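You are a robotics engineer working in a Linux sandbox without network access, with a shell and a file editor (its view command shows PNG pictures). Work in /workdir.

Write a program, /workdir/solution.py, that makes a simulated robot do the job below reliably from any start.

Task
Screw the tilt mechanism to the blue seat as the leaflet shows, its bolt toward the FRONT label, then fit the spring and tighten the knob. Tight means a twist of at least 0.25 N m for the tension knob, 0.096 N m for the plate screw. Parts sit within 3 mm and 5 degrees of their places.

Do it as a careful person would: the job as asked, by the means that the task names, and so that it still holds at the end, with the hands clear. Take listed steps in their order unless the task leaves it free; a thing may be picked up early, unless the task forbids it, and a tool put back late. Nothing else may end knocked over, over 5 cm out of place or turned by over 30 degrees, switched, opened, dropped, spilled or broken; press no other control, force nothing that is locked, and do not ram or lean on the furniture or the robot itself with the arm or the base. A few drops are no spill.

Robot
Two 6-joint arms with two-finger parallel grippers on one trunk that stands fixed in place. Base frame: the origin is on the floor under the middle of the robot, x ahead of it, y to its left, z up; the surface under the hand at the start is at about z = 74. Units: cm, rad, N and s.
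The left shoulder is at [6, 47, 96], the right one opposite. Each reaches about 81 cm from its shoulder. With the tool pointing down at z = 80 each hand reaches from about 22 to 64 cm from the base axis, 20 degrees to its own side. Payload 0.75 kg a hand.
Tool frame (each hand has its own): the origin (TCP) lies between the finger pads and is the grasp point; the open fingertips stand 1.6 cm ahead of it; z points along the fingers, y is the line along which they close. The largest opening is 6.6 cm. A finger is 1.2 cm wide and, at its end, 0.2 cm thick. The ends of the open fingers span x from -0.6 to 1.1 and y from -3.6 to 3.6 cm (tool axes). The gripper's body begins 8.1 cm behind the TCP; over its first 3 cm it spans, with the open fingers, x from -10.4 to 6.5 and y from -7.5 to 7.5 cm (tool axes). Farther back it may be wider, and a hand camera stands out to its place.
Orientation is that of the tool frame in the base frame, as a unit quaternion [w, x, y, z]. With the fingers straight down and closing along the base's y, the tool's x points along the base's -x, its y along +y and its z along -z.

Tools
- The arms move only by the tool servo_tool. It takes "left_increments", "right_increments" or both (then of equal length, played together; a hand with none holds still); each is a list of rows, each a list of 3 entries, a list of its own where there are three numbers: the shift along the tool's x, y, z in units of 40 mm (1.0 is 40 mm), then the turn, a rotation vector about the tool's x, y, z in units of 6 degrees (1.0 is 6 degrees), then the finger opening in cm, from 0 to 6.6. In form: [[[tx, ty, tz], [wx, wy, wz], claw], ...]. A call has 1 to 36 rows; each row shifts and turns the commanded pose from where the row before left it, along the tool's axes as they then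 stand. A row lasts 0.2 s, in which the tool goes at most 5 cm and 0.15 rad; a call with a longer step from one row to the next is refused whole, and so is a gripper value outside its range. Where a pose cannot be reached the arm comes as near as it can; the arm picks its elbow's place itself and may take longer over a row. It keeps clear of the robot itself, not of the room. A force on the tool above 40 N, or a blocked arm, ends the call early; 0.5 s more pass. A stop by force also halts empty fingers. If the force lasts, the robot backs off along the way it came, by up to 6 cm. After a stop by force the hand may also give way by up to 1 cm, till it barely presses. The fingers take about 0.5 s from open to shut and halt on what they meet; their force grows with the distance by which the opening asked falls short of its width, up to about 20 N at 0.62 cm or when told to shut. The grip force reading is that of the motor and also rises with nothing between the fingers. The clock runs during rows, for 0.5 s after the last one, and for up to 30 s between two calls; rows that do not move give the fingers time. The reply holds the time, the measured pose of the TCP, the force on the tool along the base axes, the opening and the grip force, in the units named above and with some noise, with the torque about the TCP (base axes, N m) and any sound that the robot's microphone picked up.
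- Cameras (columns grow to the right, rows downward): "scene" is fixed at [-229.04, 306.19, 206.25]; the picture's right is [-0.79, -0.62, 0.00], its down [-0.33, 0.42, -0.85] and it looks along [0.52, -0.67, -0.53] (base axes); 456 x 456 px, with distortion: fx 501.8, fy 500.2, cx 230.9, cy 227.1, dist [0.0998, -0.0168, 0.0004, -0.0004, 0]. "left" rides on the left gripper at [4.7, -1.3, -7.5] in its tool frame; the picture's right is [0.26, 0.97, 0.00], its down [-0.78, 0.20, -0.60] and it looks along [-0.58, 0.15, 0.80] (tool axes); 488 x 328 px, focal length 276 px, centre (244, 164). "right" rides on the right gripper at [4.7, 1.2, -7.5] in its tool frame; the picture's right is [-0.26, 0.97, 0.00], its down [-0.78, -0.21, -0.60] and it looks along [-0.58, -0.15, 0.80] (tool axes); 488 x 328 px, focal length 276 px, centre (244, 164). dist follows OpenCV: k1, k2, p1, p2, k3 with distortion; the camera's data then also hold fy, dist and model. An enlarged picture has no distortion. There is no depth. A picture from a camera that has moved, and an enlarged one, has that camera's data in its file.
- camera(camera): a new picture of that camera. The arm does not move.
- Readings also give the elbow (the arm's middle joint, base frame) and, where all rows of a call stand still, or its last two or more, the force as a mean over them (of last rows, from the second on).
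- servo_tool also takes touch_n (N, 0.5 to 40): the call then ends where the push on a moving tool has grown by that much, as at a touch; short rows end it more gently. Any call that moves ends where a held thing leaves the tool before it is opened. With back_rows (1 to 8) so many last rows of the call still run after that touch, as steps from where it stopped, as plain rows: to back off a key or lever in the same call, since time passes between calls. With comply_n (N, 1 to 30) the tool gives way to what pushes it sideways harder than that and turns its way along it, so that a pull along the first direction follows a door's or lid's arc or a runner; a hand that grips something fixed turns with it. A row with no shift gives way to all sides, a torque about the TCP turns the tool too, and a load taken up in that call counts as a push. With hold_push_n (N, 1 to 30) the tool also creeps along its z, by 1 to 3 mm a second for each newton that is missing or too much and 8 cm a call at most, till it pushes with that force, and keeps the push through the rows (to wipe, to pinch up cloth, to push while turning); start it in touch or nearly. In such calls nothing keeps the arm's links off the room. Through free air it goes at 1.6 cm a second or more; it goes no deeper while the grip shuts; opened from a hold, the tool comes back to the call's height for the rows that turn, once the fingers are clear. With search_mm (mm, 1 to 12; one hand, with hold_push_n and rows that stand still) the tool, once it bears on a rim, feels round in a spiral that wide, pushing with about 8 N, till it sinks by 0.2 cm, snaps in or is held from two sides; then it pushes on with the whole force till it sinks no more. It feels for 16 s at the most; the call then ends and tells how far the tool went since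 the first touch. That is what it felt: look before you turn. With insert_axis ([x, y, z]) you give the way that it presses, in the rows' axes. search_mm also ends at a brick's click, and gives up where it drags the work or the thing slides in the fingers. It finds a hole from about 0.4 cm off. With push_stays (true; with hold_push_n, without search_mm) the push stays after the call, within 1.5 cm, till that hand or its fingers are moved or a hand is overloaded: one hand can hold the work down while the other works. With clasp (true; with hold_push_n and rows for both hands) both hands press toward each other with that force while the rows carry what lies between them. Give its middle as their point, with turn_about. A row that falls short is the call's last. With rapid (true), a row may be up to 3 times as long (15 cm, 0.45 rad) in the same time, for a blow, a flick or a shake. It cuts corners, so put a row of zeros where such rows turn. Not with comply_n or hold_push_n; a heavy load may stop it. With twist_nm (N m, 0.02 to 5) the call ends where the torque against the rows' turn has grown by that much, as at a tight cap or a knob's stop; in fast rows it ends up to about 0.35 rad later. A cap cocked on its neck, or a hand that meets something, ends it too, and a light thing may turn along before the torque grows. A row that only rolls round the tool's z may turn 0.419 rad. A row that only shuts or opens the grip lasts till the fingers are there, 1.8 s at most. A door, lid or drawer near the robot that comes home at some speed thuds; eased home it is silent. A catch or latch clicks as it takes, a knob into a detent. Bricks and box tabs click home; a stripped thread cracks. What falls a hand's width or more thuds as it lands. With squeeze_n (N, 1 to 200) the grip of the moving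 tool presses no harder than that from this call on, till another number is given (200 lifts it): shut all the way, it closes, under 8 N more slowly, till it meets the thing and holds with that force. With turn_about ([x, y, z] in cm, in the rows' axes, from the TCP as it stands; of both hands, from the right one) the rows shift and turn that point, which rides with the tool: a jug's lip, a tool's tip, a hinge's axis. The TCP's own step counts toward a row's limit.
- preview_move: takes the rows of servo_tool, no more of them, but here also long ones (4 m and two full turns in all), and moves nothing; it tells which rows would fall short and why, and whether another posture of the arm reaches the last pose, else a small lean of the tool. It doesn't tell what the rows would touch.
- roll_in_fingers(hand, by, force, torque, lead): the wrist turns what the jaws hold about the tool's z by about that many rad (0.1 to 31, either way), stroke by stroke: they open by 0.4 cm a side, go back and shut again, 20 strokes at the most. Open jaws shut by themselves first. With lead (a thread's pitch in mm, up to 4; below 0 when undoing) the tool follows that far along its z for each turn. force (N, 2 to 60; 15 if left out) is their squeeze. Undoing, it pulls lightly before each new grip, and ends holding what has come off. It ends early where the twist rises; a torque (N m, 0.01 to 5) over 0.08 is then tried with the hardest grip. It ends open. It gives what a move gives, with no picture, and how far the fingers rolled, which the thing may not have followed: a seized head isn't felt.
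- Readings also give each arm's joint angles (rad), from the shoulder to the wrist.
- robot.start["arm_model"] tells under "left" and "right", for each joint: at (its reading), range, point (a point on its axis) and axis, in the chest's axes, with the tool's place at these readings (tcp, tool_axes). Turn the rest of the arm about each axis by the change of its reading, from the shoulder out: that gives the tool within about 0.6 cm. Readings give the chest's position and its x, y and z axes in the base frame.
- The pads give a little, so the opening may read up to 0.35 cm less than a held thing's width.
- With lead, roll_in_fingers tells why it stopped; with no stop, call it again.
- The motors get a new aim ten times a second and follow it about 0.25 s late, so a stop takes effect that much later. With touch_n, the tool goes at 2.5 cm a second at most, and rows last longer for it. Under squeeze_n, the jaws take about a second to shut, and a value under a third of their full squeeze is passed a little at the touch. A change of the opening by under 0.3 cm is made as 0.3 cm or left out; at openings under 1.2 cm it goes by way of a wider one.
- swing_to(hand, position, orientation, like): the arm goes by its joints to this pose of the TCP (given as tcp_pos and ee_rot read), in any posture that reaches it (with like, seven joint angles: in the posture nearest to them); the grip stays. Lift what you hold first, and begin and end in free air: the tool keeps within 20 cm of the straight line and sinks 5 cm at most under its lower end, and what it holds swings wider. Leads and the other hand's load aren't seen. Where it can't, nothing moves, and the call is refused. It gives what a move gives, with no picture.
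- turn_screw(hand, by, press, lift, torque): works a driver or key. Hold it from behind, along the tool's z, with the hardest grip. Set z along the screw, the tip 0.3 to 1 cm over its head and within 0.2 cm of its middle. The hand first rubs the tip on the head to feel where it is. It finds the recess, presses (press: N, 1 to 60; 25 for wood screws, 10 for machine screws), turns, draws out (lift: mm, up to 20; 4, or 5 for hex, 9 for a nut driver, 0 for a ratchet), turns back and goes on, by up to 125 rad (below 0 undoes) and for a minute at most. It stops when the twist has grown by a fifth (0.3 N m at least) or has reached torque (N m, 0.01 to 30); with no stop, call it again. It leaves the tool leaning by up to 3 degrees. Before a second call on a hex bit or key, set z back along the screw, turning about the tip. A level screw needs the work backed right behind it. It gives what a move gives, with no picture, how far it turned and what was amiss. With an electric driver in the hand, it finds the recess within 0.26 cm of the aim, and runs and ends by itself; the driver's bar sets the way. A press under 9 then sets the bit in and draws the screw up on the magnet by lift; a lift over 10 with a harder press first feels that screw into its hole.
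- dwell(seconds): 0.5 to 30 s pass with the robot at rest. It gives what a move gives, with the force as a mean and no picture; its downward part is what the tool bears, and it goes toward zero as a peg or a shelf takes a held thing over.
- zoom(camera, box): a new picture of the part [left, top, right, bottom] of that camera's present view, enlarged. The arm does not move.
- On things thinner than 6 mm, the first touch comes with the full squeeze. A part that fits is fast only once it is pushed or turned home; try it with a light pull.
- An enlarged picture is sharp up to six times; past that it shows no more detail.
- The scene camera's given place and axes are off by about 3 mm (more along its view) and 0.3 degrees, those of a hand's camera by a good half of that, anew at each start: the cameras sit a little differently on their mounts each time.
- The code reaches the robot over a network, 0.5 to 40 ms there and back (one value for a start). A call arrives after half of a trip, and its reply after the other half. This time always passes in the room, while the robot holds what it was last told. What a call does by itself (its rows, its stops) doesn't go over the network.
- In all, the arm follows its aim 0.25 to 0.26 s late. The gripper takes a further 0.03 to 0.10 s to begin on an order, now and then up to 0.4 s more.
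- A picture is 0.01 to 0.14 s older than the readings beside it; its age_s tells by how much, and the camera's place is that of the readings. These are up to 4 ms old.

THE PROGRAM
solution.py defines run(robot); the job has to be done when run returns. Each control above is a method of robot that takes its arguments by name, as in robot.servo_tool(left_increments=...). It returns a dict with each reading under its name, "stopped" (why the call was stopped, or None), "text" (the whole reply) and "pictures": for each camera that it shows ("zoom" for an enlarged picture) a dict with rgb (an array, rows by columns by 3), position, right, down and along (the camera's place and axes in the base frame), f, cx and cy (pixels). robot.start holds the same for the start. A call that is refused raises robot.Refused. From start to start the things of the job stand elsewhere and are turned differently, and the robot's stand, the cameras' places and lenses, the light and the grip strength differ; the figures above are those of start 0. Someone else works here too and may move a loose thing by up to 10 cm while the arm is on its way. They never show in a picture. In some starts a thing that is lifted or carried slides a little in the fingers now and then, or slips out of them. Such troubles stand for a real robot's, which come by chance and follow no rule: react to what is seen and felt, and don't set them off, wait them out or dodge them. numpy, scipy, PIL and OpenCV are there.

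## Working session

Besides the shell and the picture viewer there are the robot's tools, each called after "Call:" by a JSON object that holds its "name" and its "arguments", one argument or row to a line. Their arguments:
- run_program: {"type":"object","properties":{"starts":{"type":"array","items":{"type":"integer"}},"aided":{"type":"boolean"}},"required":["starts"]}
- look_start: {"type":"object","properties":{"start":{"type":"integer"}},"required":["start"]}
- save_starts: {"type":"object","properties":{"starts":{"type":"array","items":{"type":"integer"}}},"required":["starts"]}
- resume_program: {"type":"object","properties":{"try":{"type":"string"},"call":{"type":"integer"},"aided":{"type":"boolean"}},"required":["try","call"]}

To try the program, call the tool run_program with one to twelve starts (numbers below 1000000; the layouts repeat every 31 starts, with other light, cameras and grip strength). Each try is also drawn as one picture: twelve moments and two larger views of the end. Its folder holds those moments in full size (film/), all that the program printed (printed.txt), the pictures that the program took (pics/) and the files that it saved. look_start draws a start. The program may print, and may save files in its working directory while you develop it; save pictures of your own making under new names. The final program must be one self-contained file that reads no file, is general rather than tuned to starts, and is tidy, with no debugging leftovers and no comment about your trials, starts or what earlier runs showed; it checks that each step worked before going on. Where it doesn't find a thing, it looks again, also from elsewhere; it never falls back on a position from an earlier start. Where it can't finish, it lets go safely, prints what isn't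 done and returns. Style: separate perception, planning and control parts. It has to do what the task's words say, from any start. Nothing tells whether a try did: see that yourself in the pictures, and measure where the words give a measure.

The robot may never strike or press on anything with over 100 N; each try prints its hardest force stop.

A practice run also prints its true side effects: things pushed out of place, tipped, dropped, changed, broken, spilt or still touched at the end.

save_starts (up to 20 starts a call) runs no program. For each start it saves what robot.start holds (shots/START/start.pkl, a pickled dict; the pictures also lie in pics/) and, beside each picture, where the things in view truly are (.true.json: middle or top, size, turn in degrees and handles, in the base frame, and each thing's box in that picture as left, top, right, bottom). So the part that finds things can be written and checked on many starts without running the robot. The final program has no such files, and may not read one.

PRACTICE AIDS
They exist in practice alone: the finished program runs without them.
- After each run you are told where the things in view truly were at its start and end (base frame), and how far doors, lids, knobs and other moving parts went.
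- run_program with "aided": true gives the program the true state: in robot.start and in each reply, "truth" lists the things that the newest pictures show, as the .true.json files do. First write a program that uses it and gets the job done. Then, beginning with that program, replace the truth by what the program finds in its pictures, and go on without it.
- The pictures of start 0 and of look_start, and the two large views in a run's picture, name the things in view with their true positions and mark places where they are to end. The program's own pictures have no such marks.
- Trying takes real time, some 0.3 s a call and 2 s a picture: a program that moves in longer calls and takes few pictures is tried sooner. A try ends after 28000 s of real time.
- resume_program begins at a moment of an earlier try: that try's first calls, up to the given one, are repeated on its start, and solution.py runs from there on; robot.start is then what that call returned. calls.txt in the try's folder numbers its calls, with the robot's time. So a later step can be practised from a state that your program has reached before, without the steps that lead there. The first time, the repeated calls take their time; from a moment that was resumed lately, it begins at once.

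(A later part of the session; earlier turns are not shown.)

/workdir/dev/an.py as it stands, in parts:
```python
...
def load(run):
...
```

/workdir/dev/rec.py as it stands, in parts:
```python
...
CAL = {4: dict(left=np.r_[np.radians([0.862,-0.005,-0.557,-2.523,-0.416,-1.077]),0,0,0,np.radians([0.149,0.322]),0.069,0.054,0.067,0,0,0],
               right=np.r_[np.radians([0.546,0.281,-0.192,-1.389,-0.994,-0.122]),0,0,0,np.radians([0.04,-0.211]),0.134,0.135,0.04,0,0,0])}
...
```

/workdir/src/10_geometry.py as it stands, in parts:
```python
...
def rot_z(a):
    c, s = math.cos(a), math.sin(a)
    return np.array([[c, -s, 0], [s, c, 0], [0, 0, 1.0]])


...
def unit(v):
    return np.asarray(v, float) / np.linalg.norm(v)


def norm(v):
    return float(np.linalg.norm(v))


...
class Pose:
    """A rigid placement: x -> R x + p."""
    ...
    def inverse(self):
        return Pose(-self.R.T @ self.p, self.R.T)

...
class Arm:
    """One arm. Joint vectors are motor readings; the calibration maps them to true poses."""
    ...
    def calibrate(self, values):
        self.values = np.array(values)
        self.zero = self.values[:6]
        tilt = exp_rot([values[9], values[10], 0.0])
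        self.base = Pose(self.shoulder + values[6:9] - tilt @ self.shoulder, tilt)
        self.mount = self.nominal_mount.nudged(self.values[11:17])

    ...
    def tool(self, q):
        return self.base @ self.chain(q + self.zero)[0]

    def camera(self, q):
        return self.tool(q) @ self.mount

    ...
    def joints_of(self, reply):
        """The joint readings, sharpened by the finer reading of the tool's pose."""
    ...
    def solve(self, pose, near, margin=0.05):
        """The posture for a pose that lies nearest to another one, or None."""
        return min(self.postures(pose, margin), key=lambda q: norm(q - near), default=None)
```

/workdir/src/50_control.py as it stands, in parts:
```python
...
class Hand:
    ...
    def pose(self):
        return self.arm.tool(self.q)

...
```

```bash
cd /workdir && cat src/10_geometry.py src/50_control.py dev/rec.py
```

```text
import math

import cv2
import numpy as np
from scipy.optimize import least_squares
from scipy.spatial.transform import Rotation

# ======================================================================================
# Geometry and arm kinematics (cm, rad)
# ======================================================================================

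UP = np.array([0.0, 0.0, 1.0])
DOWN = np.diag([-1.0, 1.0, -1.0])
deg = math.radians


class Failure(Exception):
    """A step could not be done."""


def rot_x(a):
    c, s = math.cos(a), math.sin(a)
    return np.array([[1.0, 0, 0], [0, c, -s], [0, s, c]])


def rot_y(a):
    c, s = math.cos(a), math.sin(a)
    return np.array([[c, 0, s], [0, 1.0, 0], [-s, 0, c]])


def rot_z(a):
    c, s = math.cos(a), math.sin(a)
    return np.array([[c, -s, 0], [s, c, 0], [0, 0, 1.0]])


def exp_rot(v):
    return cv2.Rodrigues(np.asarray(v, float).reshape(3, 1))[0]


def log_rot(R):
    return Rotation.from_matrix(R).as_rotvec()


def nearest_rotation(M):
    u, _, vt = np.linalg.svd(M)
    return u @ vt


def unit(v):
    return np.asarray(v, float) / np.linalg.norm(v)


def norm(v):
    return float(np.linalg.norm(v))


def wrap(a, period=2 * math.pi):
    return (a + period / 2) % period - period / 2


def turn_between(a, b):
    """The shortest rotation that takes direction a to direction b."""
    a, b = unit(a), unit(b)
    axis = np.cross(a, b)
    return exp_rot(axis / max(norm(axis), 1e-12) * math.atan2(norm(axis), a @ b))


class Pose:
    """A rigid placement: x -> R x + p."""

    def __init__(self, p=(0.0, 0.0, 0.0), R=None):
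        self.p = np.array(p, float)
        self.R = np.eye(3) if R is None else np.array(R, float)

    def __call__(self, points):
        return np.asarray(points, float) @ self.R.T + self.p

    def __matmul__(self, other):
        return Pose(self(other.p), self.R @ other.R)

    def inverse(self):
        return Pose(-self.R.T @ self.p, self.R.T)

    def shifted(self, offset):
        return Pose(self.p + np.asarray(offset, float), self.R)

    def nudged(self, v):
        """Shifted by v[:3] and turned about its own origin by the rotation vector v[3:]."""
        return Pose(self.p + v[:3], exp_rot(v[3:6]) @ self.R)

    def turned_about(self, point, R):
        return Pose(point + R @ (self.p - point), R @ self.R)

    def toward(self, other, share):
        return self.nudged(np.r_[other.p - self.p, log_rot(other.R @ self.R.T)] * share)

    @property
    def yaw(self):
        return math.atan2(self.R[1, 0], self.R[0, 0])


def leaning(azimuth, lean, roll=0.0):
    """A tool orientation: leaned from straight down toward an azimuth, then rolled about its z."""
    return rot_z(azimuth) @ rot_y(-lean) @ DOWN @ rot_z(roll)


class Arm:
    """One arm. Joint vectors are motor readings; the calibration maps them to true poses."""

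    LOW = np.array([-3.054, -1.815, 0.035, -3.054, -1.833, -3.054])
    HIGH = np.array([3.054, 1.222, 3.107, 3.054, 2.199, 3.054])
    # Spread of the calibration: joint zeros, shift and tilt of the base, shift and turn of the camera.
    SPREAD = np.array([0.015, 0.01, 0.01, 0.03, 0.03, 0.05] + [0.08] * 3 + [0.005] * 2 + [0.2] * 3 + [0.003] * 3)

    def __init__(self, name, start):
        model = start["arm_model"][name]
        points = np.array(model["point"])
        self.name = name
        self.side = 1.0 if name == "right" else -1.0
        self.shoulder = np.round(points[1] + start["chest position"], 1)
        self.upper = np.array([5.96, 0.0, 30.0])
        self.fore = 30.0
        self.hand = 19.97
        s = self.side
        self.nominal_mount = Pose([4.714, 1.25 * s, -7.51], nearest_rotation(
            [[-0.2563 * s, -0.7760, -0.5764], [0.9666, -0.2057 * s, -0.1529 * s], [0.0, -0.5963, 0.8028]]))
        self.calibrate(np.zeros(len(self.SPREAD)))

    def calibrate(self, values):
        self.values = np.array(values)
        self.zero = self.values[:6]
        tilt = exp_rot([values[9], values[10], 0.0])
        self.base = Pose(self.shoulder + values[6:9] - tilt @ self.shoulder, tilt)
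        self.mount = self.nominal_mount.nudged(self.values[11:17])

    def chain(self, q):
        """Nominal tool pose, a point on each joint's axis, and the axes."""
        s = self.side
        R1 = rot_z(s * q[0])
        R2 = R1 @ rot_y(q[1])
        R3 = R2 @ rot_y(q[2])
        R4 = R3 @ rot_z(s * q[3])
        R5 = R4 @ rot_y(q[4])
        R6 = R5 @ rot_z(s * q[5])
        elbow = self.shoulder + R2 @ self.upper
        wrist = elbow + R3[:, 2] * self.fore
        points = np.array([self.shoulder, self.shoulder, elbow, wrist, wrist, wrist])
        axes = np.array([s * UP, R1[:, 1], R1[:, 1], s * R3[:, 2], R4[:, 1], s * R5[:, 2]])
        return Pose(wrist + R6[:, 2] * self.hand, R6), points, axes

    def tool(self, q):
        return self.base @ self.chain(q + self.zero)[0]

    def camera(self, q):
        return self.tool(q) @ self.mount

    def jacobian(self, q, point=(0.0, 0.0, 0.0)):
        pose, points, axes = self.chain(q)
        return np.vstack([np.cross(axes, pose(point) - points).T, axes.T])

    def joints_of(self, reply):
        """The joint readings, sharpened by the finer reading of the tool's pose."""
        q = np.delete(np.array(reply[self.name + "_joint angles"], float), 2)
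        w, x, y, z = reply[self.name + "_ee_rot"]
        pose, J = self.chain(q)[0], self.jacobian(q)
        turn = log_rot(Rotation.from_quat([x, y, z, w]).as_matrix() @ pose.R.T)
        A = np.vstack([J[:3] / 0.012, J[3:] / 0.0008, np.eye(6) / 0.0006])
        b = np.r_[(reply[self.name + "_tcp_pos"] - pose.p) / 0.012, turn / 0.0008, np.zeros(6)]
        return q + np.linalg.lstsq(A, b, rcond=None)[0]

    def postures(self, pose, margin=0.05):
        """The elbow-up joint vectors that put the tool at a true pose."""
        pose = self.base.inverse() @ pose
        d = pose.p - pose.R[:, 2] * self.hand - self.shoulder
        length, offset = norm(self.upper), math.atan2(self.upper[0], self.upper[2])
        c = (d @ d - length ** 2 - self.fore ** 2) / (2 * length * self.fore)
        if abs(c) >= 1:
            return []
        bend, pan = math.acos(c), math.atan2(d[1], d[0])
        lift = (math.atan2(math.hypot(d[0], d[1]), d[2]) - offset
                - math.atan2(self.fore * math.sin(bend), length + self.fore * c))
        M = (rot_z(pan) @ rot_y(lift + bend + offset)).T @ pose.R
        found = []
        for k in (1.0, -1.0):
            q = np.array([self.side * pan, lift, bend + offset,
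                          self.side * math.atan2(k * M[1, 2], k * M[0, 2]),
                          k * math.acos(min(1.0, max(-1.0, M[2, 2]))),
                          self.side * math.atan2(k * M[2, 1], -k * M[2, 0])])
            if (q > self.LOW + margin).all() and (q < self.HIGH - margin).all():
                found.append(q - self.zero)
        return found

    def solve(self, pose, near, margin=0.05):
        """The posture for a pose that lies nearest to another one, or None."""
        return min(self.postures(pose, margin), key=lambda q: norm(q - near), default=None)

# ======================================================================================
# Control
# ======================================================================================

class Link:
    """The connection to the robot; keeps the newest readings."""

    def __init__(self, robot):
        self.robot = robot
        self.reading = robot.start

    def call(self, tool, **arguments):
        reply = getattr(self.robot, tool)(**arguments)
        if "left_tcp_pos" in reply:
            self.reading = reply
        return reply


class Hand:
    """Moves one arm along joint paths, making up for the friction of its joints."""

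    SLACK = np.array([0.002, 0.013, 0.005, 0.003, 0.003, 0.002])   # half the joints' dead band
    OPEN = 6.6

    def __init__(self, link, name):
        self.link = link
        self.name = name
        self.arm = Arm(name, link.robot.start)
        self.opening = self.gap
        self.lead = np.zeros(6)

    @property
    def q(self):
        return self.arm.joints_of(self.link.reading)

    @property
    def pose(self):
        return self.arm.tool(self.q)

    @property
    def gap(self):
        return self.link.reading[self.name + "_finger_gap"]

    @property
    def force(self):
        return np.array(self.link.reading[self.name + "_force"])

    def rows_for(self, path, rest=0):
        """Servo rows that lead through the joint vectors of a path, the first being the present one."""
        commands = [path[0] + self.lead]
        for before, after in zip(path, path[1:]):
            self.lead = np.clip(self.lead + 12 * (after - before), -self.SLACK, self.SLACK)
            commands.append(after + self.lead)
        poses = [self.arm.chain(q)[0] for q in commands]
        rows = []
        for a, b in zip(poses, poses[1:]):
            parts = max(1, math.ceil(norm(b.p - a.p) / 4.8), math.ceil(norm(log_rot(a.R.T @ b.R)) / 0.145))
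            for i in range(parts):
                step = a.toward(b, i / parts).inverse() @ a.toward(b, (i + 1) / parts)
                rows.append([(step.p / 4).tolist(), (log_rot(step.R) / deg(6)).tolist(), self.opening])
        return rows + [[[0, 0, 0], [0, 0, 0], self.opening]] * rest

    def play(self, rows, **options):
        for i in range(0, len(rows), 36):
            reply = self.link.call("servo_tool", **{self.name + "_increments": rows[i:i + 36]}, **options)
            if reply["stopped"]:
                break
        return reply

    def follow(self, path, rest=0, **options):
        return self.play(self.rows_for(path, rest), **options)

    def line_path(self, goal, step=2.0, start=None):
        """Joint vectors along a straight line to a true pose; None if a part of it is out of reach."""
        path = [self.q if start is None else start]
        begin = self.arm.tool(path[0])
        count = max(1, math.ceil(max(norm(goal.p - begin.p), 25 * norm(log_rot(goal.R @ begin.R.T))) / step))
        for i in range(1, count + 1):
            q = self.arm.solve(begin.toward(goal, i / count), path[-1], 0.0)
            if q is None or np.abs(q - path[-1]).max() > 1.0:
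                return None
            path.append(q)
        return path

    def line(self, goal, step=2.0, rest=0, **options):
        path = self.line_path(goal, step)
        if path is None:
            raise Failure(f"the {self.name} hand cannot reach {goal.p.round(1)} in a straight line")
        return self.follow(path, rest, **options)

    def joint_path(self, corners, step=3.5):
        """Joint vectors along straight joint-space legs, easing in and out."""
        fine = [corners[0]]
        for a, b in zip(corners, corners[1:]):
            fine += list(np.linspace(a, b, 2 + int(np.abs(b - a).max() / 0.05))[1:])
        poses = [self.arm.chain(q)[0] for q in fine]
        length = np.cumsum([0.0] + [max(norm(b.p - a.p), 28 * norm(log_rot(a.R.T @ b.R)), 14 * np.abs(v - u).max())
                                    for a, b, u, v in zip(poses, poses[1:], fine, fine[1:])])
        count = math.ceil(length[-1] / step) + 2
        pace = np.minimum(1.0, np.minimum(np.arange(count) + 0.5, count - 0.5 - np.arange(count)) / 2)
        marks = np.r_[0.0, np.cumsum(pace)] / pace.sum() * length[-1]
        return list(np.array([np.interp(marks, length, column) for column in np.array(fine).T]).T)

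    def settle(self, goal, point=(0.0, 0.0, 0.0), within=0.06, weights=(1.0, 1.0, 1.0), turn=0.01, tries=10):
        """Creeps until a point of the tool lies where the goal pose has it. Returns the miss."""
        lever = within / turn
        for attempt in range(tries + 1):
            q = self.q
            pose = self.arm.tool(q)
            shift, twist = (goal(point) - pose(point)) * weights, log_rot(goal.R @ pose.R.T)
            if attempt == tries or (norm(shift) < within and norm(twist) < turn):
                return norm(shift)
            J = self.arm.jacobian(q, point) * np.r_[weights, [lever] * 3][:, None]
            error = np.r_[shift, twist * lever]
            change = self._cheapest_change(J, error, within)
            lead = np.where(np.abs(change) > 1e-5, np.sign(change) * self.SLACK, self.lead)
            command, self.lead = q + self.lead, lead
            a, b = self.arm.chain(command)[0], self.arm.chain(q + 0.9 * change + lead)[0]
            step = a.inverse() @ b
            parts = 1 + int(max(norm(step.p) / 1.5, norm(log_rot(step.R)) / 0.06))
            self.play([[(step.p / 4 / parts).tolist(), (log_rot(step.R) / deg(6) / parts).tolist(), self.opening]] * parts
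                      + [[[0, 0, 0], [0, 0, 0], self.opening]])

    def _cheapest_change(self, J, error, within):
        """A joint change that removes an error, leaving out joints that would have to reverse for little."""
        best = None
        for mask in range(64):
            used = np.array([(mask >> j) & 1 for j in range(6)], bool)
            A = J * used
            change = np.linalg.solve(A.T @ A + np.eye(6) * 4.0, A.T @ error)
            reverses = used & (change * self.lead <= 0)
            doubt = np.linalg.norm(J, axis=0) * (0.0007 * used + 0.15 * self.SLACK * reverses)
            cost = norm(error - A @ change) ** 2 + doubt @ doubt + (norm(error) < within) * 0
            if used.any() and (best is None or cost < best[0]):
                best = cost, change
        return best[1]

    def grip(self, opening, rest=3, **options):
        self.opening = opening
        self.play([[[0, 0, 0], [0, 0, 0], opening]] * rest, **options)
        return self.gap

import pickle
np.set_printoptions(precision=3, suppress=True, linewidth=170)
class Rec:
    """dev only: records all calls"""
    def __init__(s, robot):
        s._r = robot; s.start = robot.start; s.Refused = robot.Refused; s.log = [('start', {}, robot.start)]
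    def __getattr__(s, name):
        def f(**kw):
            o = getattr(s._r, name)(**kw); s.log.append((name, kw, o)); return o
        return f
    def save(s): pickle.dump(s.log, open('log.pkl', 'wb'))
CAL = {4: dict(left=np.r_[np.radians([0.862,-0.005,-0.557,-2.523,-0.416,-1.077]),0,0,0,np.radians([0.149,0.322]),0.069,0.054,0.067,0,0,0],
               right=np.r_[np.radians([0.546,0.281,-0.192,-1.389,-0.994,-0.122]),0,0,0,np.radians([0.04,-0.211]),0.134,0.135,0.04,0,0,0])}
def notes(o): return [l for l in o['text'].split('\n') if not any(l.startswith(k) for k in ('t:','left_','right_','chest','head pan','left joints','right joints'))]
def say(rb,H,tag=''):
    o=H.link.reading; P=H.pose
    print('#%d'%(len(rb.log)-1),tag,H.name,P.p.round(2),'z',P.R[:,2].round(3),'F',o[H.name+'_force'],o.get(H.name+'_mean force',''),'T',o[H.name+'_torque'],'gap',H.gap,o[H.name+'_gripper_force'],o['stopped'] or '',notes(o) or '')
def jgo(H,pose,step=3.5,rest=1):
    q=H.arm.solve(pose,H.q); assert q is not None, pose.p
    return H.follow(H.joint_path([H.q,q],step),rest)
def viewpose(H,target,R,dist):
    m=H.arm.mount; return Pose(np.array(target,float)-R@m.R[:,2]*dist-R@m.p,R)
def zoomat(H,P,z):
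    c=H.arm.camera(H.q).inverse()(P); u=c[:2]/c[2]*275.5+[244,164]; w,h=488/z,328/z
    l=min(max(u[0]-w/2,0),488-w); t=min(max(u[1]-h/2,0),328-h)
    return H.link.call('zoom',camera=H.name,box=[float(l),float(t),float(l+w),float(t+h)])
def truth(o,name): return [t for t in o['truth'] if t['name']==name]
CAL[4]={'left': [0.01401, -0.00215, -0.00964, -0.04375, -0.00688, -0.02042, -0.00768, -0.11561, -0.05139, 0.00386, 0.00635, 0.0669, 0.04458, 0.06517, -0.00172, 0.00097, 1e-05], 'right': [0.00781, 0.00171, -0.00201, -0.02454, -0.01719, -0.00305, -0.00291, 0.1145, -0.04471, -0.00158, -0.00147, 0.16434, 0.15966, 0.01816, -0.00291, -0.00055, -0.00013]}
CAL[8]={'left': [-0.00342, 0.00643, 0.00664, -0.00038, -0.01755, 0.06659, -0.00189, 0.03259, 0.06862, -0.0007, -0.0085, -0.04134, -0.15075, 0.11043, -0.00192, 0.0006, -7e-05], 'right': [-0.00108, 0.00014, 0.00035, 0.01371, -0.02479, 0.0022, -0.00523, -0.03483, -0.03796, 0.00101, -0.00035, 0.22588, 0.05596, -0.46636, 0.00058, 0.00087, 1e-05]}
```

```bash
cd /workdir && cat dev/an.py t3.py dev/e5.py mm.py; ls runs/009_start4 runs/009_start4/pics; cat shots/4/pics/*scene*.true.json 2>/dev/null | head -100; ls shots/4 shots/4/pics
```

```text
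exec(open('/workdir/dev/xlib.py').read()); exec(open('/workdir/dev/kin.py').read())
import itertools
from scipy.optimize import least_squares
def nuts_in(rgb):
    f = cv2.GaussianBlur(rgb.astype('f4'),(0,0),0.7)
    w = (f[...,0]-f[...,2])/(f.sum(-1)+30)
    bg = cv2.medianBlur((w*500+128).clip(0,255).astype('u1'),41).astype('f4'); bg=(bg-128)/500
    m = ((w-bg>0.07)&(bg<0.04)).astype('u1')
    cs,_ = cv2.findContours(m,cv2.RETR_EXTERNAL,cv2.CHAIN_APPROX_NONE); out=[]
    for c in cs:
        if len(c)<14 or len(c)>140: continue
        (cx,cy),(a,b),an = cv2.fitEllipse(c); A=cv2.contourArea(c)
        if not 0.8<A/(np.pi*a*b/4+1e-6)<1.15 or min(a,b)/max(a,b)<0.3: continue
        g = f.sum(-1); x0,y0=int(round(cx)),int(round(cy)); r=max(2,int(min(a,b)*0.3))
        if x0<r or y0<r or x0+r>=488 or y0+r>=328: continue
        mm=np.zeros_like(m); cv2.drawContours(mm,[c],-1,1,-1)
        if g[y0-1:y0+2,x0-1:x0+2].min()>0.8*np.median(g[mm>0]): continue
        # subpixel by weights
        md=cv2.dilate(mm,np.ones((5,5),'u1')); me=cv2.erode(mm,np.ones((3,3),'u1'))
        d=f[...,0]-f[...,2]; ring=(cv2.dilate(md,np.ones((5,5),'u1'))>0)&(md==0)
        lo=np.median(d[ring]); hi=np.percentile(d[mm>0],85)
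        wt=np.clip((d-lo)/(hi-lo),0,1)*md; wt[me>0]=1
        ys,xs=np.mgrid[:328,:488]
        out.append([(wt*xs).sum()/wt.sum()+0.5,(wt*ys).sum()/wt.sum()+0.5,max(a,b)])
    return np.array(out).reshape(-1,3)
def load(run):
    L=pickle.load(open(run+'/log.pkl','rb')); st=L[0][2]
    seat=[t for t in st['truth'] if 'seat' in t['name']][0]; c=np.array(seat['centre']); c[2]=79.8
    nuts=np.array([c+Rz(seat['yaw'])@[a*10.5,b*7.5,0] for a in (-1,1) for b in (-1,1)])
    D=[]; prev=st; last=st
    for n,kw,o in L[1:]:
        if n=='servo_tool': prev=last; last=o
        if n=='camera':
            h=kw['camera']; pic=o['pictures'][h]; det=nuts_in(pic['rgb'])
            if len(det)<4: print('miss',len(det)); continue
            pr=np.array([proj(pic,P) for P in nuts]); dd=np.linalg.norm(pr[:,None]-det[None,:,:2],axis=2)
            if len(set(dd.argmin(1)))<4: continue
            D.append(dict(h=h,q=q6(last,h),qp=q6(prev,h),pic={k:v for k,v in pic.items() if k!='rgb'},uv=det[dd.argmin(1),:2],dia=det[dd.argmin(1),2],p=np.array(last[h+'_tcp_pos']),R=q2R(last[h+'_ee_rot'])))
    return D,nuts,c
def picR(pic):
    U,_,V=np.linalg.svd(np.array([pic['right'],pic['down'],pic['along']]).T); return U@V
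import sys
exec(open('src/10_geometry.py').read()); exec(open('dev/rec.py').read())
for run in ('runs/006_start4','runs/006_start8'):
    D,nuts,c=pickle.load(open(run+'/D.pkl','rb')); st=pickle.load(open(run+'/log.pkl','rb'))[0][2]
    A={h:Arm(h,st) for h in ('left','right')}
    for d in D: d['qb']=A[d['h']].joints_of({d['h']+'_joint angles':np.insert(d['q'],2,0),d['h']+'_tcp_pos':d['p'],d['h']+'_ee_rot':np.roll(Rotation.from_matrix(d['R']).as_quat(),1)})
    S=np.r_[0.5,0.5,0.02,0.02,Arm.SPREAD,Arm.SPREAD]
    def res(v):
        A['left'].calibrate(v[4:21]); A['right'].calibrate(v[21:]); N=c+(nuts-c)@rot_z(v[2]).T+[v[0],v[1],v[3]]; r=[]
        for d in D:
            X=A[d['h']].camera(d['qb']).inverse()(N); r.append((X[:,:2]/X[:,2:]*275.5+[244,164]-d['uv']).ravel())
        return np.r_[np.concatenate(r)/0.15,v/S]
    s=least_squares(res,np.zeros(38),x_scale=S); print(s.fun[:-38].std()*0.15,s.x[:4],s.x[4:21]/Arm.SPREAD,s.x[21:]/Arm.SPREAD,sep='\n')
    print(run,dict(left=s.x[4:21].round(5).tolist(),right=s.x[21:].round(5).tolist()))
    open('dev/rec.py','a').write('CAL[%s]=%r\n'%(run[-1],dict(left=s.x[4:21].round(5).tolist(),right=s.x[21:].round(5).tolist())))
def run(robot):
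    x = X(robot); h='right'
    qc=qbest(robot.start,h)
    def mv(qs):
        nonlocal qc
        o=x.call('servo_tool',right_increments=qrows(h,[qc]+list(qs),6.6)); qc=qs[-1]; return qbest(o,h)
    try:
        x.go('left',[30,40,110],DOWN)
        q0=ik(h,[45,-5,104],Rz(45)@Ry(-30)@DOWN); print(q0)
        q=mv(np.linspace(qc,q0,20)[1:]); print('u',(qc-q)*1000)
        for s in (1,-1,1):
            for i in range(12):
                q=mv([qc+s*0.006]); print(s,'q',((q-q0)*1000).round(1),'u',((qc-q)*1000).round(1))
            for i in range(2):
                q=qbest(x.call('dwell',seconds=1),h); print('dw','q',((q-q0)*1000).round(1),'u',((qc-q)*1000).round(1))
        for k in range(4):
            q1=q0+np.random.default_rng(k).normal(0,0.05,6)
            q=mv(np.linspace(qc,q1,5)[1:]); print('arrive',((qc-q)*1000).round(1))
            A=np.array([0.02,0.04,0.04,0.025,0.025,0.025])
            seq=[]
            for i in range(12): seq+= [q1+A*(1-i/12)*(-1)**i]*(1+k%2)
            q=mv(seq+[q1]); print('dither',((qc-q)*1000).round(1), fk(h,q)[0]-fk(h,q1)[0])
    finally:
        x.save()
import sys,cv2,numpy as np
# mm.py out cols scale files...
out,cols,sc=sys.argv[1],int(sys.argv[2]),float(sys.argv[3])
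ims=[]
for f in sys.argv[4:]:
    im=cv2.imread(f); im=cv2.resize(im,(int(488*sc),int(328*sc)),interpolation=cv2.INTER_CUBIC if sc>1 else cv2.INTER_AREA)
    cv2.putText(im,f.split('/')[-1][:-4],(3,14),0,0.45,(0,0,255),1); ims.append(im)
while len(ims)%cols: ims.append(np.zeros_like(ims[0]))
cv2.imwrite(out,np.vstack([np.hstack(ims[i:i+cols]) for i in range(0,len(ims),cols)]))
runs/009_start4:
calls.txt
film
film.png
log.pkl
pics
printed.txt
solution.py

runs/009_start4/pics:
000_left.json
000_left.png
000_right.json
000_right.png
000_scene.json
000_scene.png
002_left.json
002_left.png
003_zoom.json
003_zoom.png
006_left.json
006_left.png
007_zoom.json
007_zoom.png
009_left.json
009_left.png
010_zoom.json
010_zoom.png
013_left.json
013_left.png
014_zoom.json
014_zoom.png
016_left.json
016_left.png
017_zoom.json
017_zoom.png
020_left.json
020_left.png
021_zoom.json
021_zoom.png
023_left.json
023_left.png
024_zoom.json
024_zoom.png
029_right.json
029_right.png
030_zoom.json
030_zoom.png
033_right.json
033_right.png
034_zoom.json
034_zoom.png
036_right.json
036_right.png
037_zoom.json
037_zoom.png
040_right.json
040_right.png
041_zoom.json
041_zoom.png
043_right.json
043_right.png
044_zoom.json
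044_zoom.png
047_right.json
047_right.png
048_zoom.json
048_zoom.png
050_right.json
050_right.png
051_zoom.json
051_zoom.png
{"time_s": 0.0, "things": [{"name": "blue typist seat", "centre": [45.4, 1.0, 76.9], "size": [36.0, 38.0, 5.8], "yaw": -89.0, "tilt": 0, "foot_top_z": [74.0, 79.8], "box": [201, 190, 294, 269]}, {"name": "tilt mechanism", "centre": [43.5, 37.0, 78.9], "size": [23.9, 28.4, 9.8], "yaw": -83.0, "tilt": 0, "foot_top_z": [74.0, 83.8], "box": [126, 203, 193, 254]}, {"name": "tension spring", "centre": [40.5, -26.6, 76.0], "size": [3.0, 3.0, 4.0], "yaw": -73.0, "tilt": 0, "foot_top_z": [74.0, 78.0], "box": [312, 239, 323, 249]}, {"name": "tension knob", "centre": [39.0, -35.8, 76.4], "size": [5.4, 5.4, 4.8], "yaw": -82.0, "tilt": 0, "foot_top_z": [74.0, 78.8], "box": [334, 240, 354, 258]}, {"name": "electric cross screwdriver", "centre": [50.1, -34.8, 89.9], "size": [4.2, 4.2, 13.4], "yaw": -127.0, "tilt": 0, "foot_top_z": [83.2, 96.6], "box": [338, 185, 361, 217]}, {"name": "way bar (green end pushed in: it drives in; red: o", "centre": [49.7, -34.5, 84.8], "moves": "slides", "axis": [-0.8, 0.6, -0.01], "now": 0.5, "shut_open": [-0.5, 0.5]}, {"name": "cross screwdriver", "centre": [55.2, -28.2, 84.1], "size": [3.2, 2.8, 19.0], "yaw": -127.0, "tilt": 1, "foot_top_z": [74.6, 93.6], "box": [320, 183, 336, 209]}, {"name": "screw block", "centre": [26.7, -27.7, 75.0], "size": [15.0, 4.4, 2.0], "yaw": -78.0, "tilt": 0, "foot_top_z": [74.0, 76.0], "box": [301, 269, 350, 287]}, {"name": "tool block", "centre": [52.7, -31.5, 77.5], "size": [19.0, 7.0, 7.0], "yaw": -127.0, "tilt": 0, "foot_top_z": [74.0, 81.0], "box": [301, 198, 359, 242]}]}shots/4:
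pics
start.pkl

shots/4/pics:
000_left.json
000_left.png
000_left.true.json
000_right.json
000_right.png
000_right.true.json
000_scene.json
000_scene.png
000_scene.true.json
```

View /workdir/start0/pics/000_scene.png

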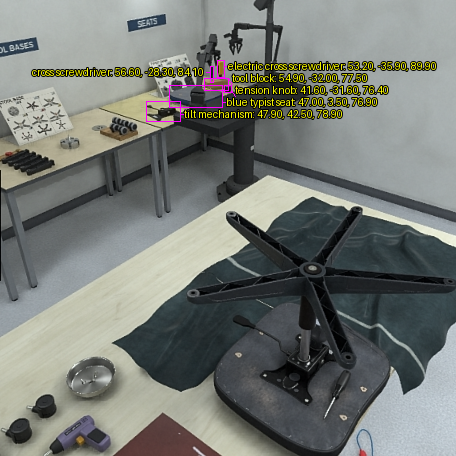

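```bash
cd /workdir && P=runs/009_start4/pics; python mm.py m1.png 3 1.2 $P/002_left.png $P/006_left.png $P/009_left.png $P/013_left.png $P/016_left.png $P/020_left.png $P/023_left.png; python mm.py m2.png 3 1.2 $P/003_zoom.png $P/007_zoom.png $P/010_zoom.png $P/014_zoom.png $P/017_zoom.png $P/021_zoom.png $P/024_zoom.png; cat dev/e6.py; python -c "
import cv2;print(cv2.imread('$P/003_zoom.png').shape)"
```

```text
def run(robot):
    rb=Rec(robot); link=Link(rb); L,R=Hand(link,'left'),Hand(link,'right')
    L.arm.calibrate(CAL[4]['left']); R.arm.calibrate(CAL[4]['right'])
    try:
        M=np.array([43.5,37,76.])
        for az,lean,d in [(0,-30,36),(-60,-20,34),(60,-20,34),(0,10,34),(-90,0,32),(90,0,32),(-20,30,30)]:
            jgo(L,viewpose(L,M,leaning(deg(az),deg(lean)),d)); say(rb,L); link.call('camera',camera='left'); zoomat(L,M,2.0)
        jgo(L,Pose([30,30,108],DOWN))
        R.line(R.pose.shifted([-6,0,3]))
        for T,az,lean,d,z in [([50.1,-34.8,90],-37,40,30,2),([50.1,-34.8,90],10,30,32,2),([50.1,-34.8,96],-37,-10,24,3),([40,-31,76],0,-20,26,3),([40,-31,76],0,20,22,2.5),([26.7,-27.7,77],0,-25,22,2.5),([26.7,-27.7,77],50,-10,22,2.5)]:
            jgo(R,viewpose(R,T,leaning(deg(az),deg(lean)),d)); say(rb,R); link.call('camera',camera='right'); zoomat(R,T,z)
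        R.line(R.pose.shifted([0,0,12]))
        rng=np.random.default_rng(0)
        for az,lean,p in [(75,70,[27,-27,102]),(60,70,[38,-10,100]),(60,70,[52,-10,100]),(55,70,[50,8,100])]:
            g=Pose(p,leaning(deg(az),deg(lean))); jgo(R,g); print('q',R.q,'arrive',R.pose.p-g.p)
            tip=g.R.T@[0,0,-17]
            for k in range(3):
                n=len(rb.log); m=R.settle(g,tip,within=0.05); print('settle',len(rb.log)-n,'%.3f'%m)
                g=g.shifted(rng.normal(0,0.2,3))
            g=R.pose.shifted([0,0,-1.5]); R.line(g,0.3); print('down',R.pose(tip)-g(tip))
            g=R.pose.shifted([0,0,-1.5]); R.line(g,0.3); print('down',R.pose(tip)-g(tip))
    finally:
        rb.save()
(328, 488, 3)
```

View /workdir/m1.png

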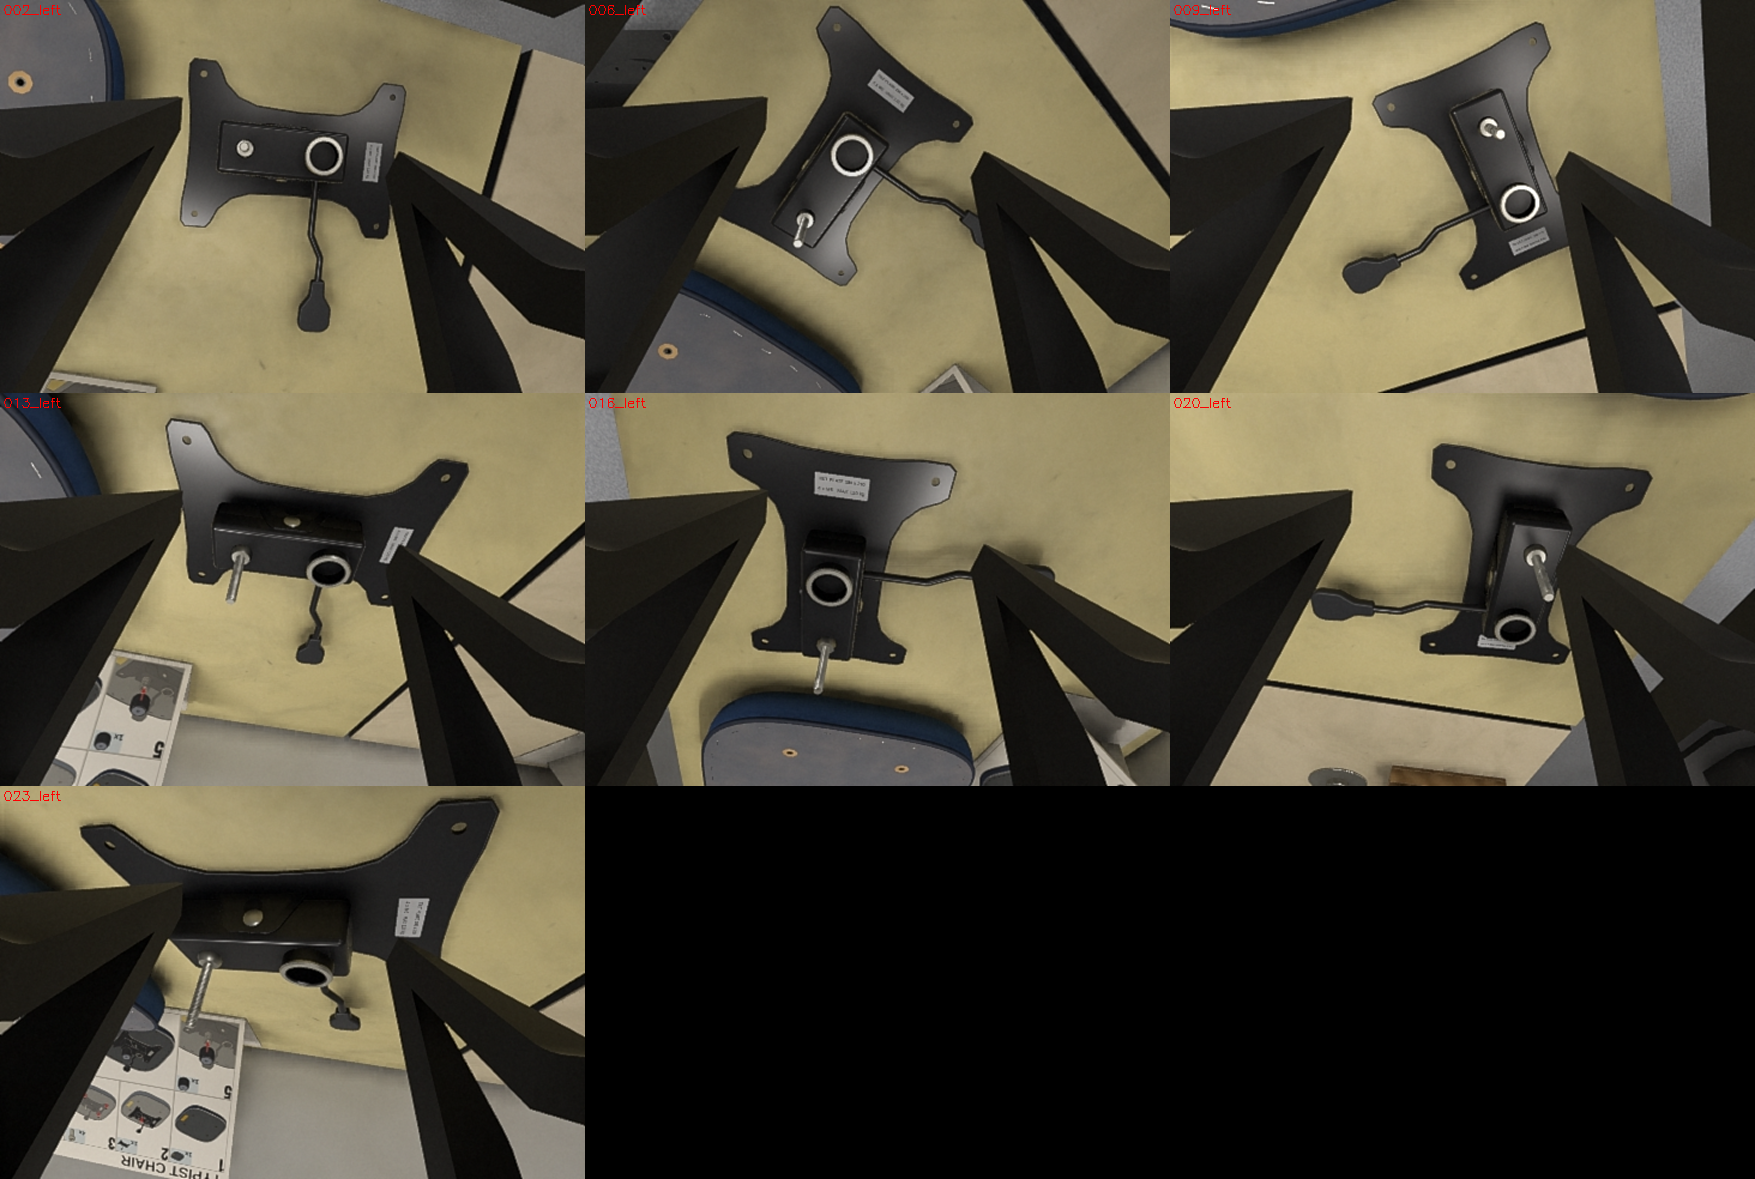

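View /workdir/m2.png

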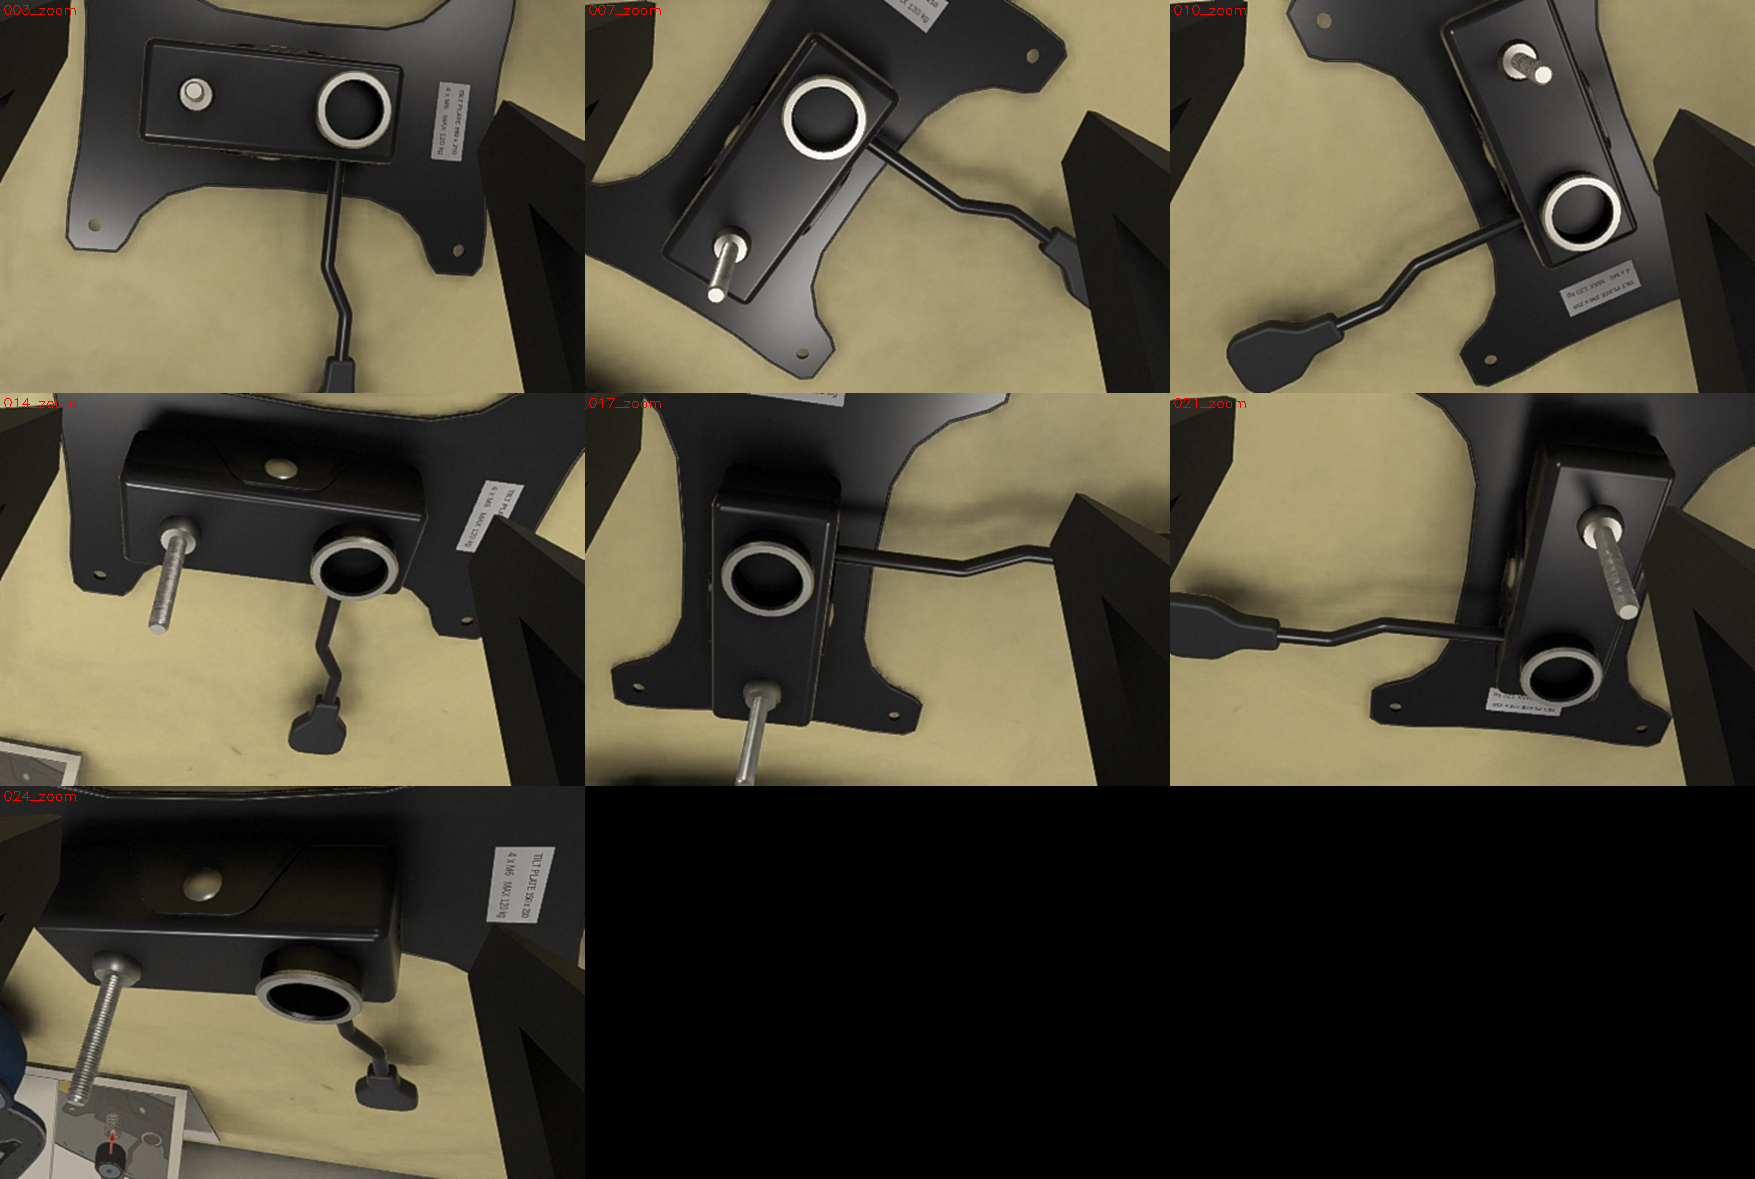

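```bash
cd /workdir && cat > dev/off.py <<'EOF'
exec(open('/workdir/src/10_geometry.py').read()); exec(open('/workdir/dev/rec.py').read())
class V:
    pass
def views(run,cal):
    L=pickle.load(open(run+'/log.pkl','rb')); st=L[0][2]
    A={h:Arm(h,st) for h in ('left','right')}
    for h in A: A[h].calibrate(cal[h])
    last=st; out={}
    for i,(n,kw,o) in enumerate(L):
        if 'left_tcp_pos' in o: last=o
        if n in('camera','zoom') and kw['camera']!='scene':
            h=kw['camera']; pic=list(o['pictures'].values())[0]; v=V(); v.rgb=pic['rgb']; v.f=pic['f']; v.c=np.array([pic['cx'],pic['cy']])
            v.q=A[h].joints_of(last); v.pose=A[h].camera(v.q); v.tool=A[h].tool(v.q); v.h=h; out[i]=v; v.pic=pic
    return out,L
def proj(v,P):
    X=v.pose.inverse()(P); return X[...,:2]/X[...,2:]*v.f+v.c
def ray(v,uv):
    return unit(v.pose.R@np.r_[(np.array(uv)-v.c)/v.f,1])
def onz(v,uv,z):
    d=ray(v,uv); return v.pose.p+d*(z-v.pose.p[2])/d[2]
def tri(obs):
    A=np.zeros((3,3)); b=np.zeros(3)
    for v,uv in obs:
        d=ray(v,uv); M=np.eye(3)-np.outer(d,d); A+=M; b+=M@v.pose.p
    P=np.linalg.solve(A,b); return P,[round(norm(proj(v,P)-uv),1) for v,uv in obs]
def ortho(v,F,z,xr,yr,s=30):
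    xs=np.arange(xr[0],xr[1],1/s); ys=np.arange(yr[1],yr[0],-1/s); X,Y=np.meshgrid(xs,ys)
    uv=proj(v,F(np.dstack([X,Y,np.full_like(X,z)])))-0.5
    return cv2.remap(v.rgb[...,::-1].copy(),uv[...,0].astype('f4'),uv[...,1].astype('f4'),cv2.INTER_CUBIC)
EOF
cat > t5.py <<'EOF'
exec(open('dev/off.py').read())
W,L=views('runs/009_start4',CAL[4]); print(W.keys())
print({k:(v if k!='rgb' else v.shape) for k,v in W[3].pic.items()})
def m(i,x,y):
    return (W[i],np.array([(x%585)/1.2*1.001,(y%393)/1.2*1.0015]))
pts=dict(bolt_top=[m(3,194,90),m(7,715,295),m(10,1543,74),m(14,157,629),m(21,1629,611)],
 ring=[m(3,354,109),m(7,824,117),m(10,1582,213),m(14,354,568),m(17,766,578),m(21,1561,676),m(24,309,998)],
 rivet=[m(14,281,468),m(24,203,884)],
 hFR=[m(2,204,73),m(9,1391,106),m(13,187,440),m(20,1632,488),m(16,762,638),m(23,111,845)],
 hFL=[m(2,194,214),m(6,841,273),m(13,203,574),m(20,1451,464),m(16,892,655)],
 hRR=[m(2,392,97),m(6,838,27),m(13,446,478),m(16,748,453),m(23,459,826)],
 hRL=[m(2,376,226),m(6,956,124),m(9,1474,277),m(13,385,597),m(16,936,482),m(20,1438,644)],
 cone=[m(3,195,95),m(7,730,248),m(10,1519,60),m(14,178,538),m(21,1601,529)],
)
for k,o in pts.items(): print(k,*tri(o))
EOF
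python t5.py
```

```text
dict_keys([2, 3, 5, 6, 8, 9, 11, 12, 14, 15, 17, 18, 20, 21, 25, 26, 28, 29, 31, 32, 34, 35, 37, 38, 40, 41, 43, 44])
{'position': array([ 40.12,  31.77, 111.54]), 'right': array([-0.252,  0.963,  0.099]), 'down': array([0.966, 0.244, 0.084]), 'along': array([ 0.056,  0.117, -0.992]), 'f': 551.0, 'cx': 242.6, 'cy': 159.0, 'age_s': 0.046, 'rgb': (328, 488, 3)}Traceback (most recent call last):
  File "/workdir/t5.py", line 6, in <module>
    pts=dict(bolt_top=[m(3,194,90),m(7,715,295),m(10,1543,74),m(14,157,629),m(21,1629,611)],
                                   ~^^^^^^^^^^^
  File "/workdir/t5.py", line 5, in m
    return (W[i],np.array([(x%585)/1.2*1.001,(y%393)/1.2*1.0015]))
            ~^^^
KeyError: 7
```

```bash
cd /workdir && cat > t5.py <<'EOF'
exec(open('dev/off.py').read())
W,L=views('runs/009_start4',CAL[4]); K=sorted(W); W=dict(zip([2,3,6,7,9,10,13,14,16,17,20,21,23,24,29,30,33,34,36,37,40,41,43,44,47,48,50,51],[W[k] for k in K]))
def m(i,x,y):
    return (W[i],np.array([(x%585)/1.2*1.001,(y%393)/1.2*1.0015]))
pts=dict(bolt_top=[m(3,194,90),m(7,715,295),m(10,1543,74),m(14,157,629),m(21,1629,611)],
 ring=[m(3,354,109),m(7,824,117),m(10,1582,213),m(14,354,568),m(17,766,578),m(21,1561,676),m(24,309,998)],
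 rivet=[m(14,281,468),m(24,203,884)],
 hFR=[m(2,204,73),m(9,1391,106),m(13,187,440),m(20,1632,488),m(16,762,638),m(23,111,845)],
 hFL=[m(2,194,214),m(6,841,273),m(13,203,574),m(20,1451,464),m(16,892,655)],
 hRR=[m(2,392,97),m(6,838,27),m(13,446,478),m(16,748,453),m(23,459,826)],
 hRL=[m(2,376,226),m(6,956,124),m(9,1474,277),m(13,385,597),m(16,936,482),m(20,1438,644)],
 cone=[m(3,195,95),m(7,730,248),m(10,1519,60),m(14,178,538),m(21,1601,529)],
 boxA=[m(3,147,40),m(10,1441,22),m(14,122,473),m(21,1672,472)],
 paddle=[m(2,314,331),m(9,1344,277),m(13,310,663),m(20,1312,600)],
)
P={}
for k,o in pts.items(): P[k],e=tri(o); print(k,P[k],e)
c=np.mean([P[k] for k in P if k[0]=='h'],0); d=P['hFR']+P['hFL']-P['hRR']-P['hRL']; c[2]=74
F=Pose(c,rot_z(math.atan2(d[1],d[0]))); print(c,np.degrees(F.yaw))
for k in P: print(k,F.inverse()(P[k]))
if __name__=='__main__':
  ims=[]
  for i,z,xr,yr,s in [(2,0.25,(-14,14),(-11,22),30),(3,4.0,(-9,9),(-8.25,8.25),60)]:
    im=ortho(W[i],F,z,xr,yr,s)
    for x in range(-14,15): 
        for y in range(-12,23): cv2.circle(im,(int((x-xr[0])*s),int((yr[1]-y)*s)),2 if x%5 or y%5 else 4,(0,0,255),-1)
    ims.append(im[:990])
  cv2.imwrite('m1.png',np.hstack(ims))
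EOF
python t5.py
```

```text
bolt_top [39.336 30.866 83.756] [0.5, 0.6, 0.4, 0.5, 0.3]
ring [38.321 38.513 79.077] [0.6, 1.3, 0.6, 0.6, 1.1, 1.1, 2.4]
rivet [36.012 34.454 76.415] [0.3, 0.4]
hFR [35.226 25.345 75.09 ] [21.0, 107.9, 31.3, 24.9, 22.6, 37.6]
hFL [47.44  26.866 74.111] [0.8, 0.5, 1.0, 0.2, 0.6]
hRR [29.866 45.804 74.106] [0.4, 0.7, 0.4, 0.3, 1.5]
hRL [44.611 47.621 74.233] [0.7, 0.6, 1.3, 0.2, 1.8, 3.7]
cone [39.365 30.837 78.542] [0.8, 0.8, 1.1, 0.4, 0.8]
boxA [38.712 28.094 77.356] [24.6, 63.7, 18.5, 29.7]
paddle [57.72  42.337 76.3  ] [2.0, 4.2, 2.4, 1.0]
[39.286 36.409 74.   ] -78.7628339864707
bolt_top [ 5.447 -1.031  9.756]
ring [-2.252 -0.536  5.077]
rivet [ 1.279 -3.592  2.415]
hFR [10.061 -6.138  1.09 ]
hFL [10.949  6.138  0.111]
hRR [-11.05   -7.408   0.106]
hRL [-9.959  7.408  0.233]
cone [ 5.481 -1.008  4.542]
boxA [ 8.044 -2.183  3.356]
paddle [-2.223 19.236  2.3  ]
```

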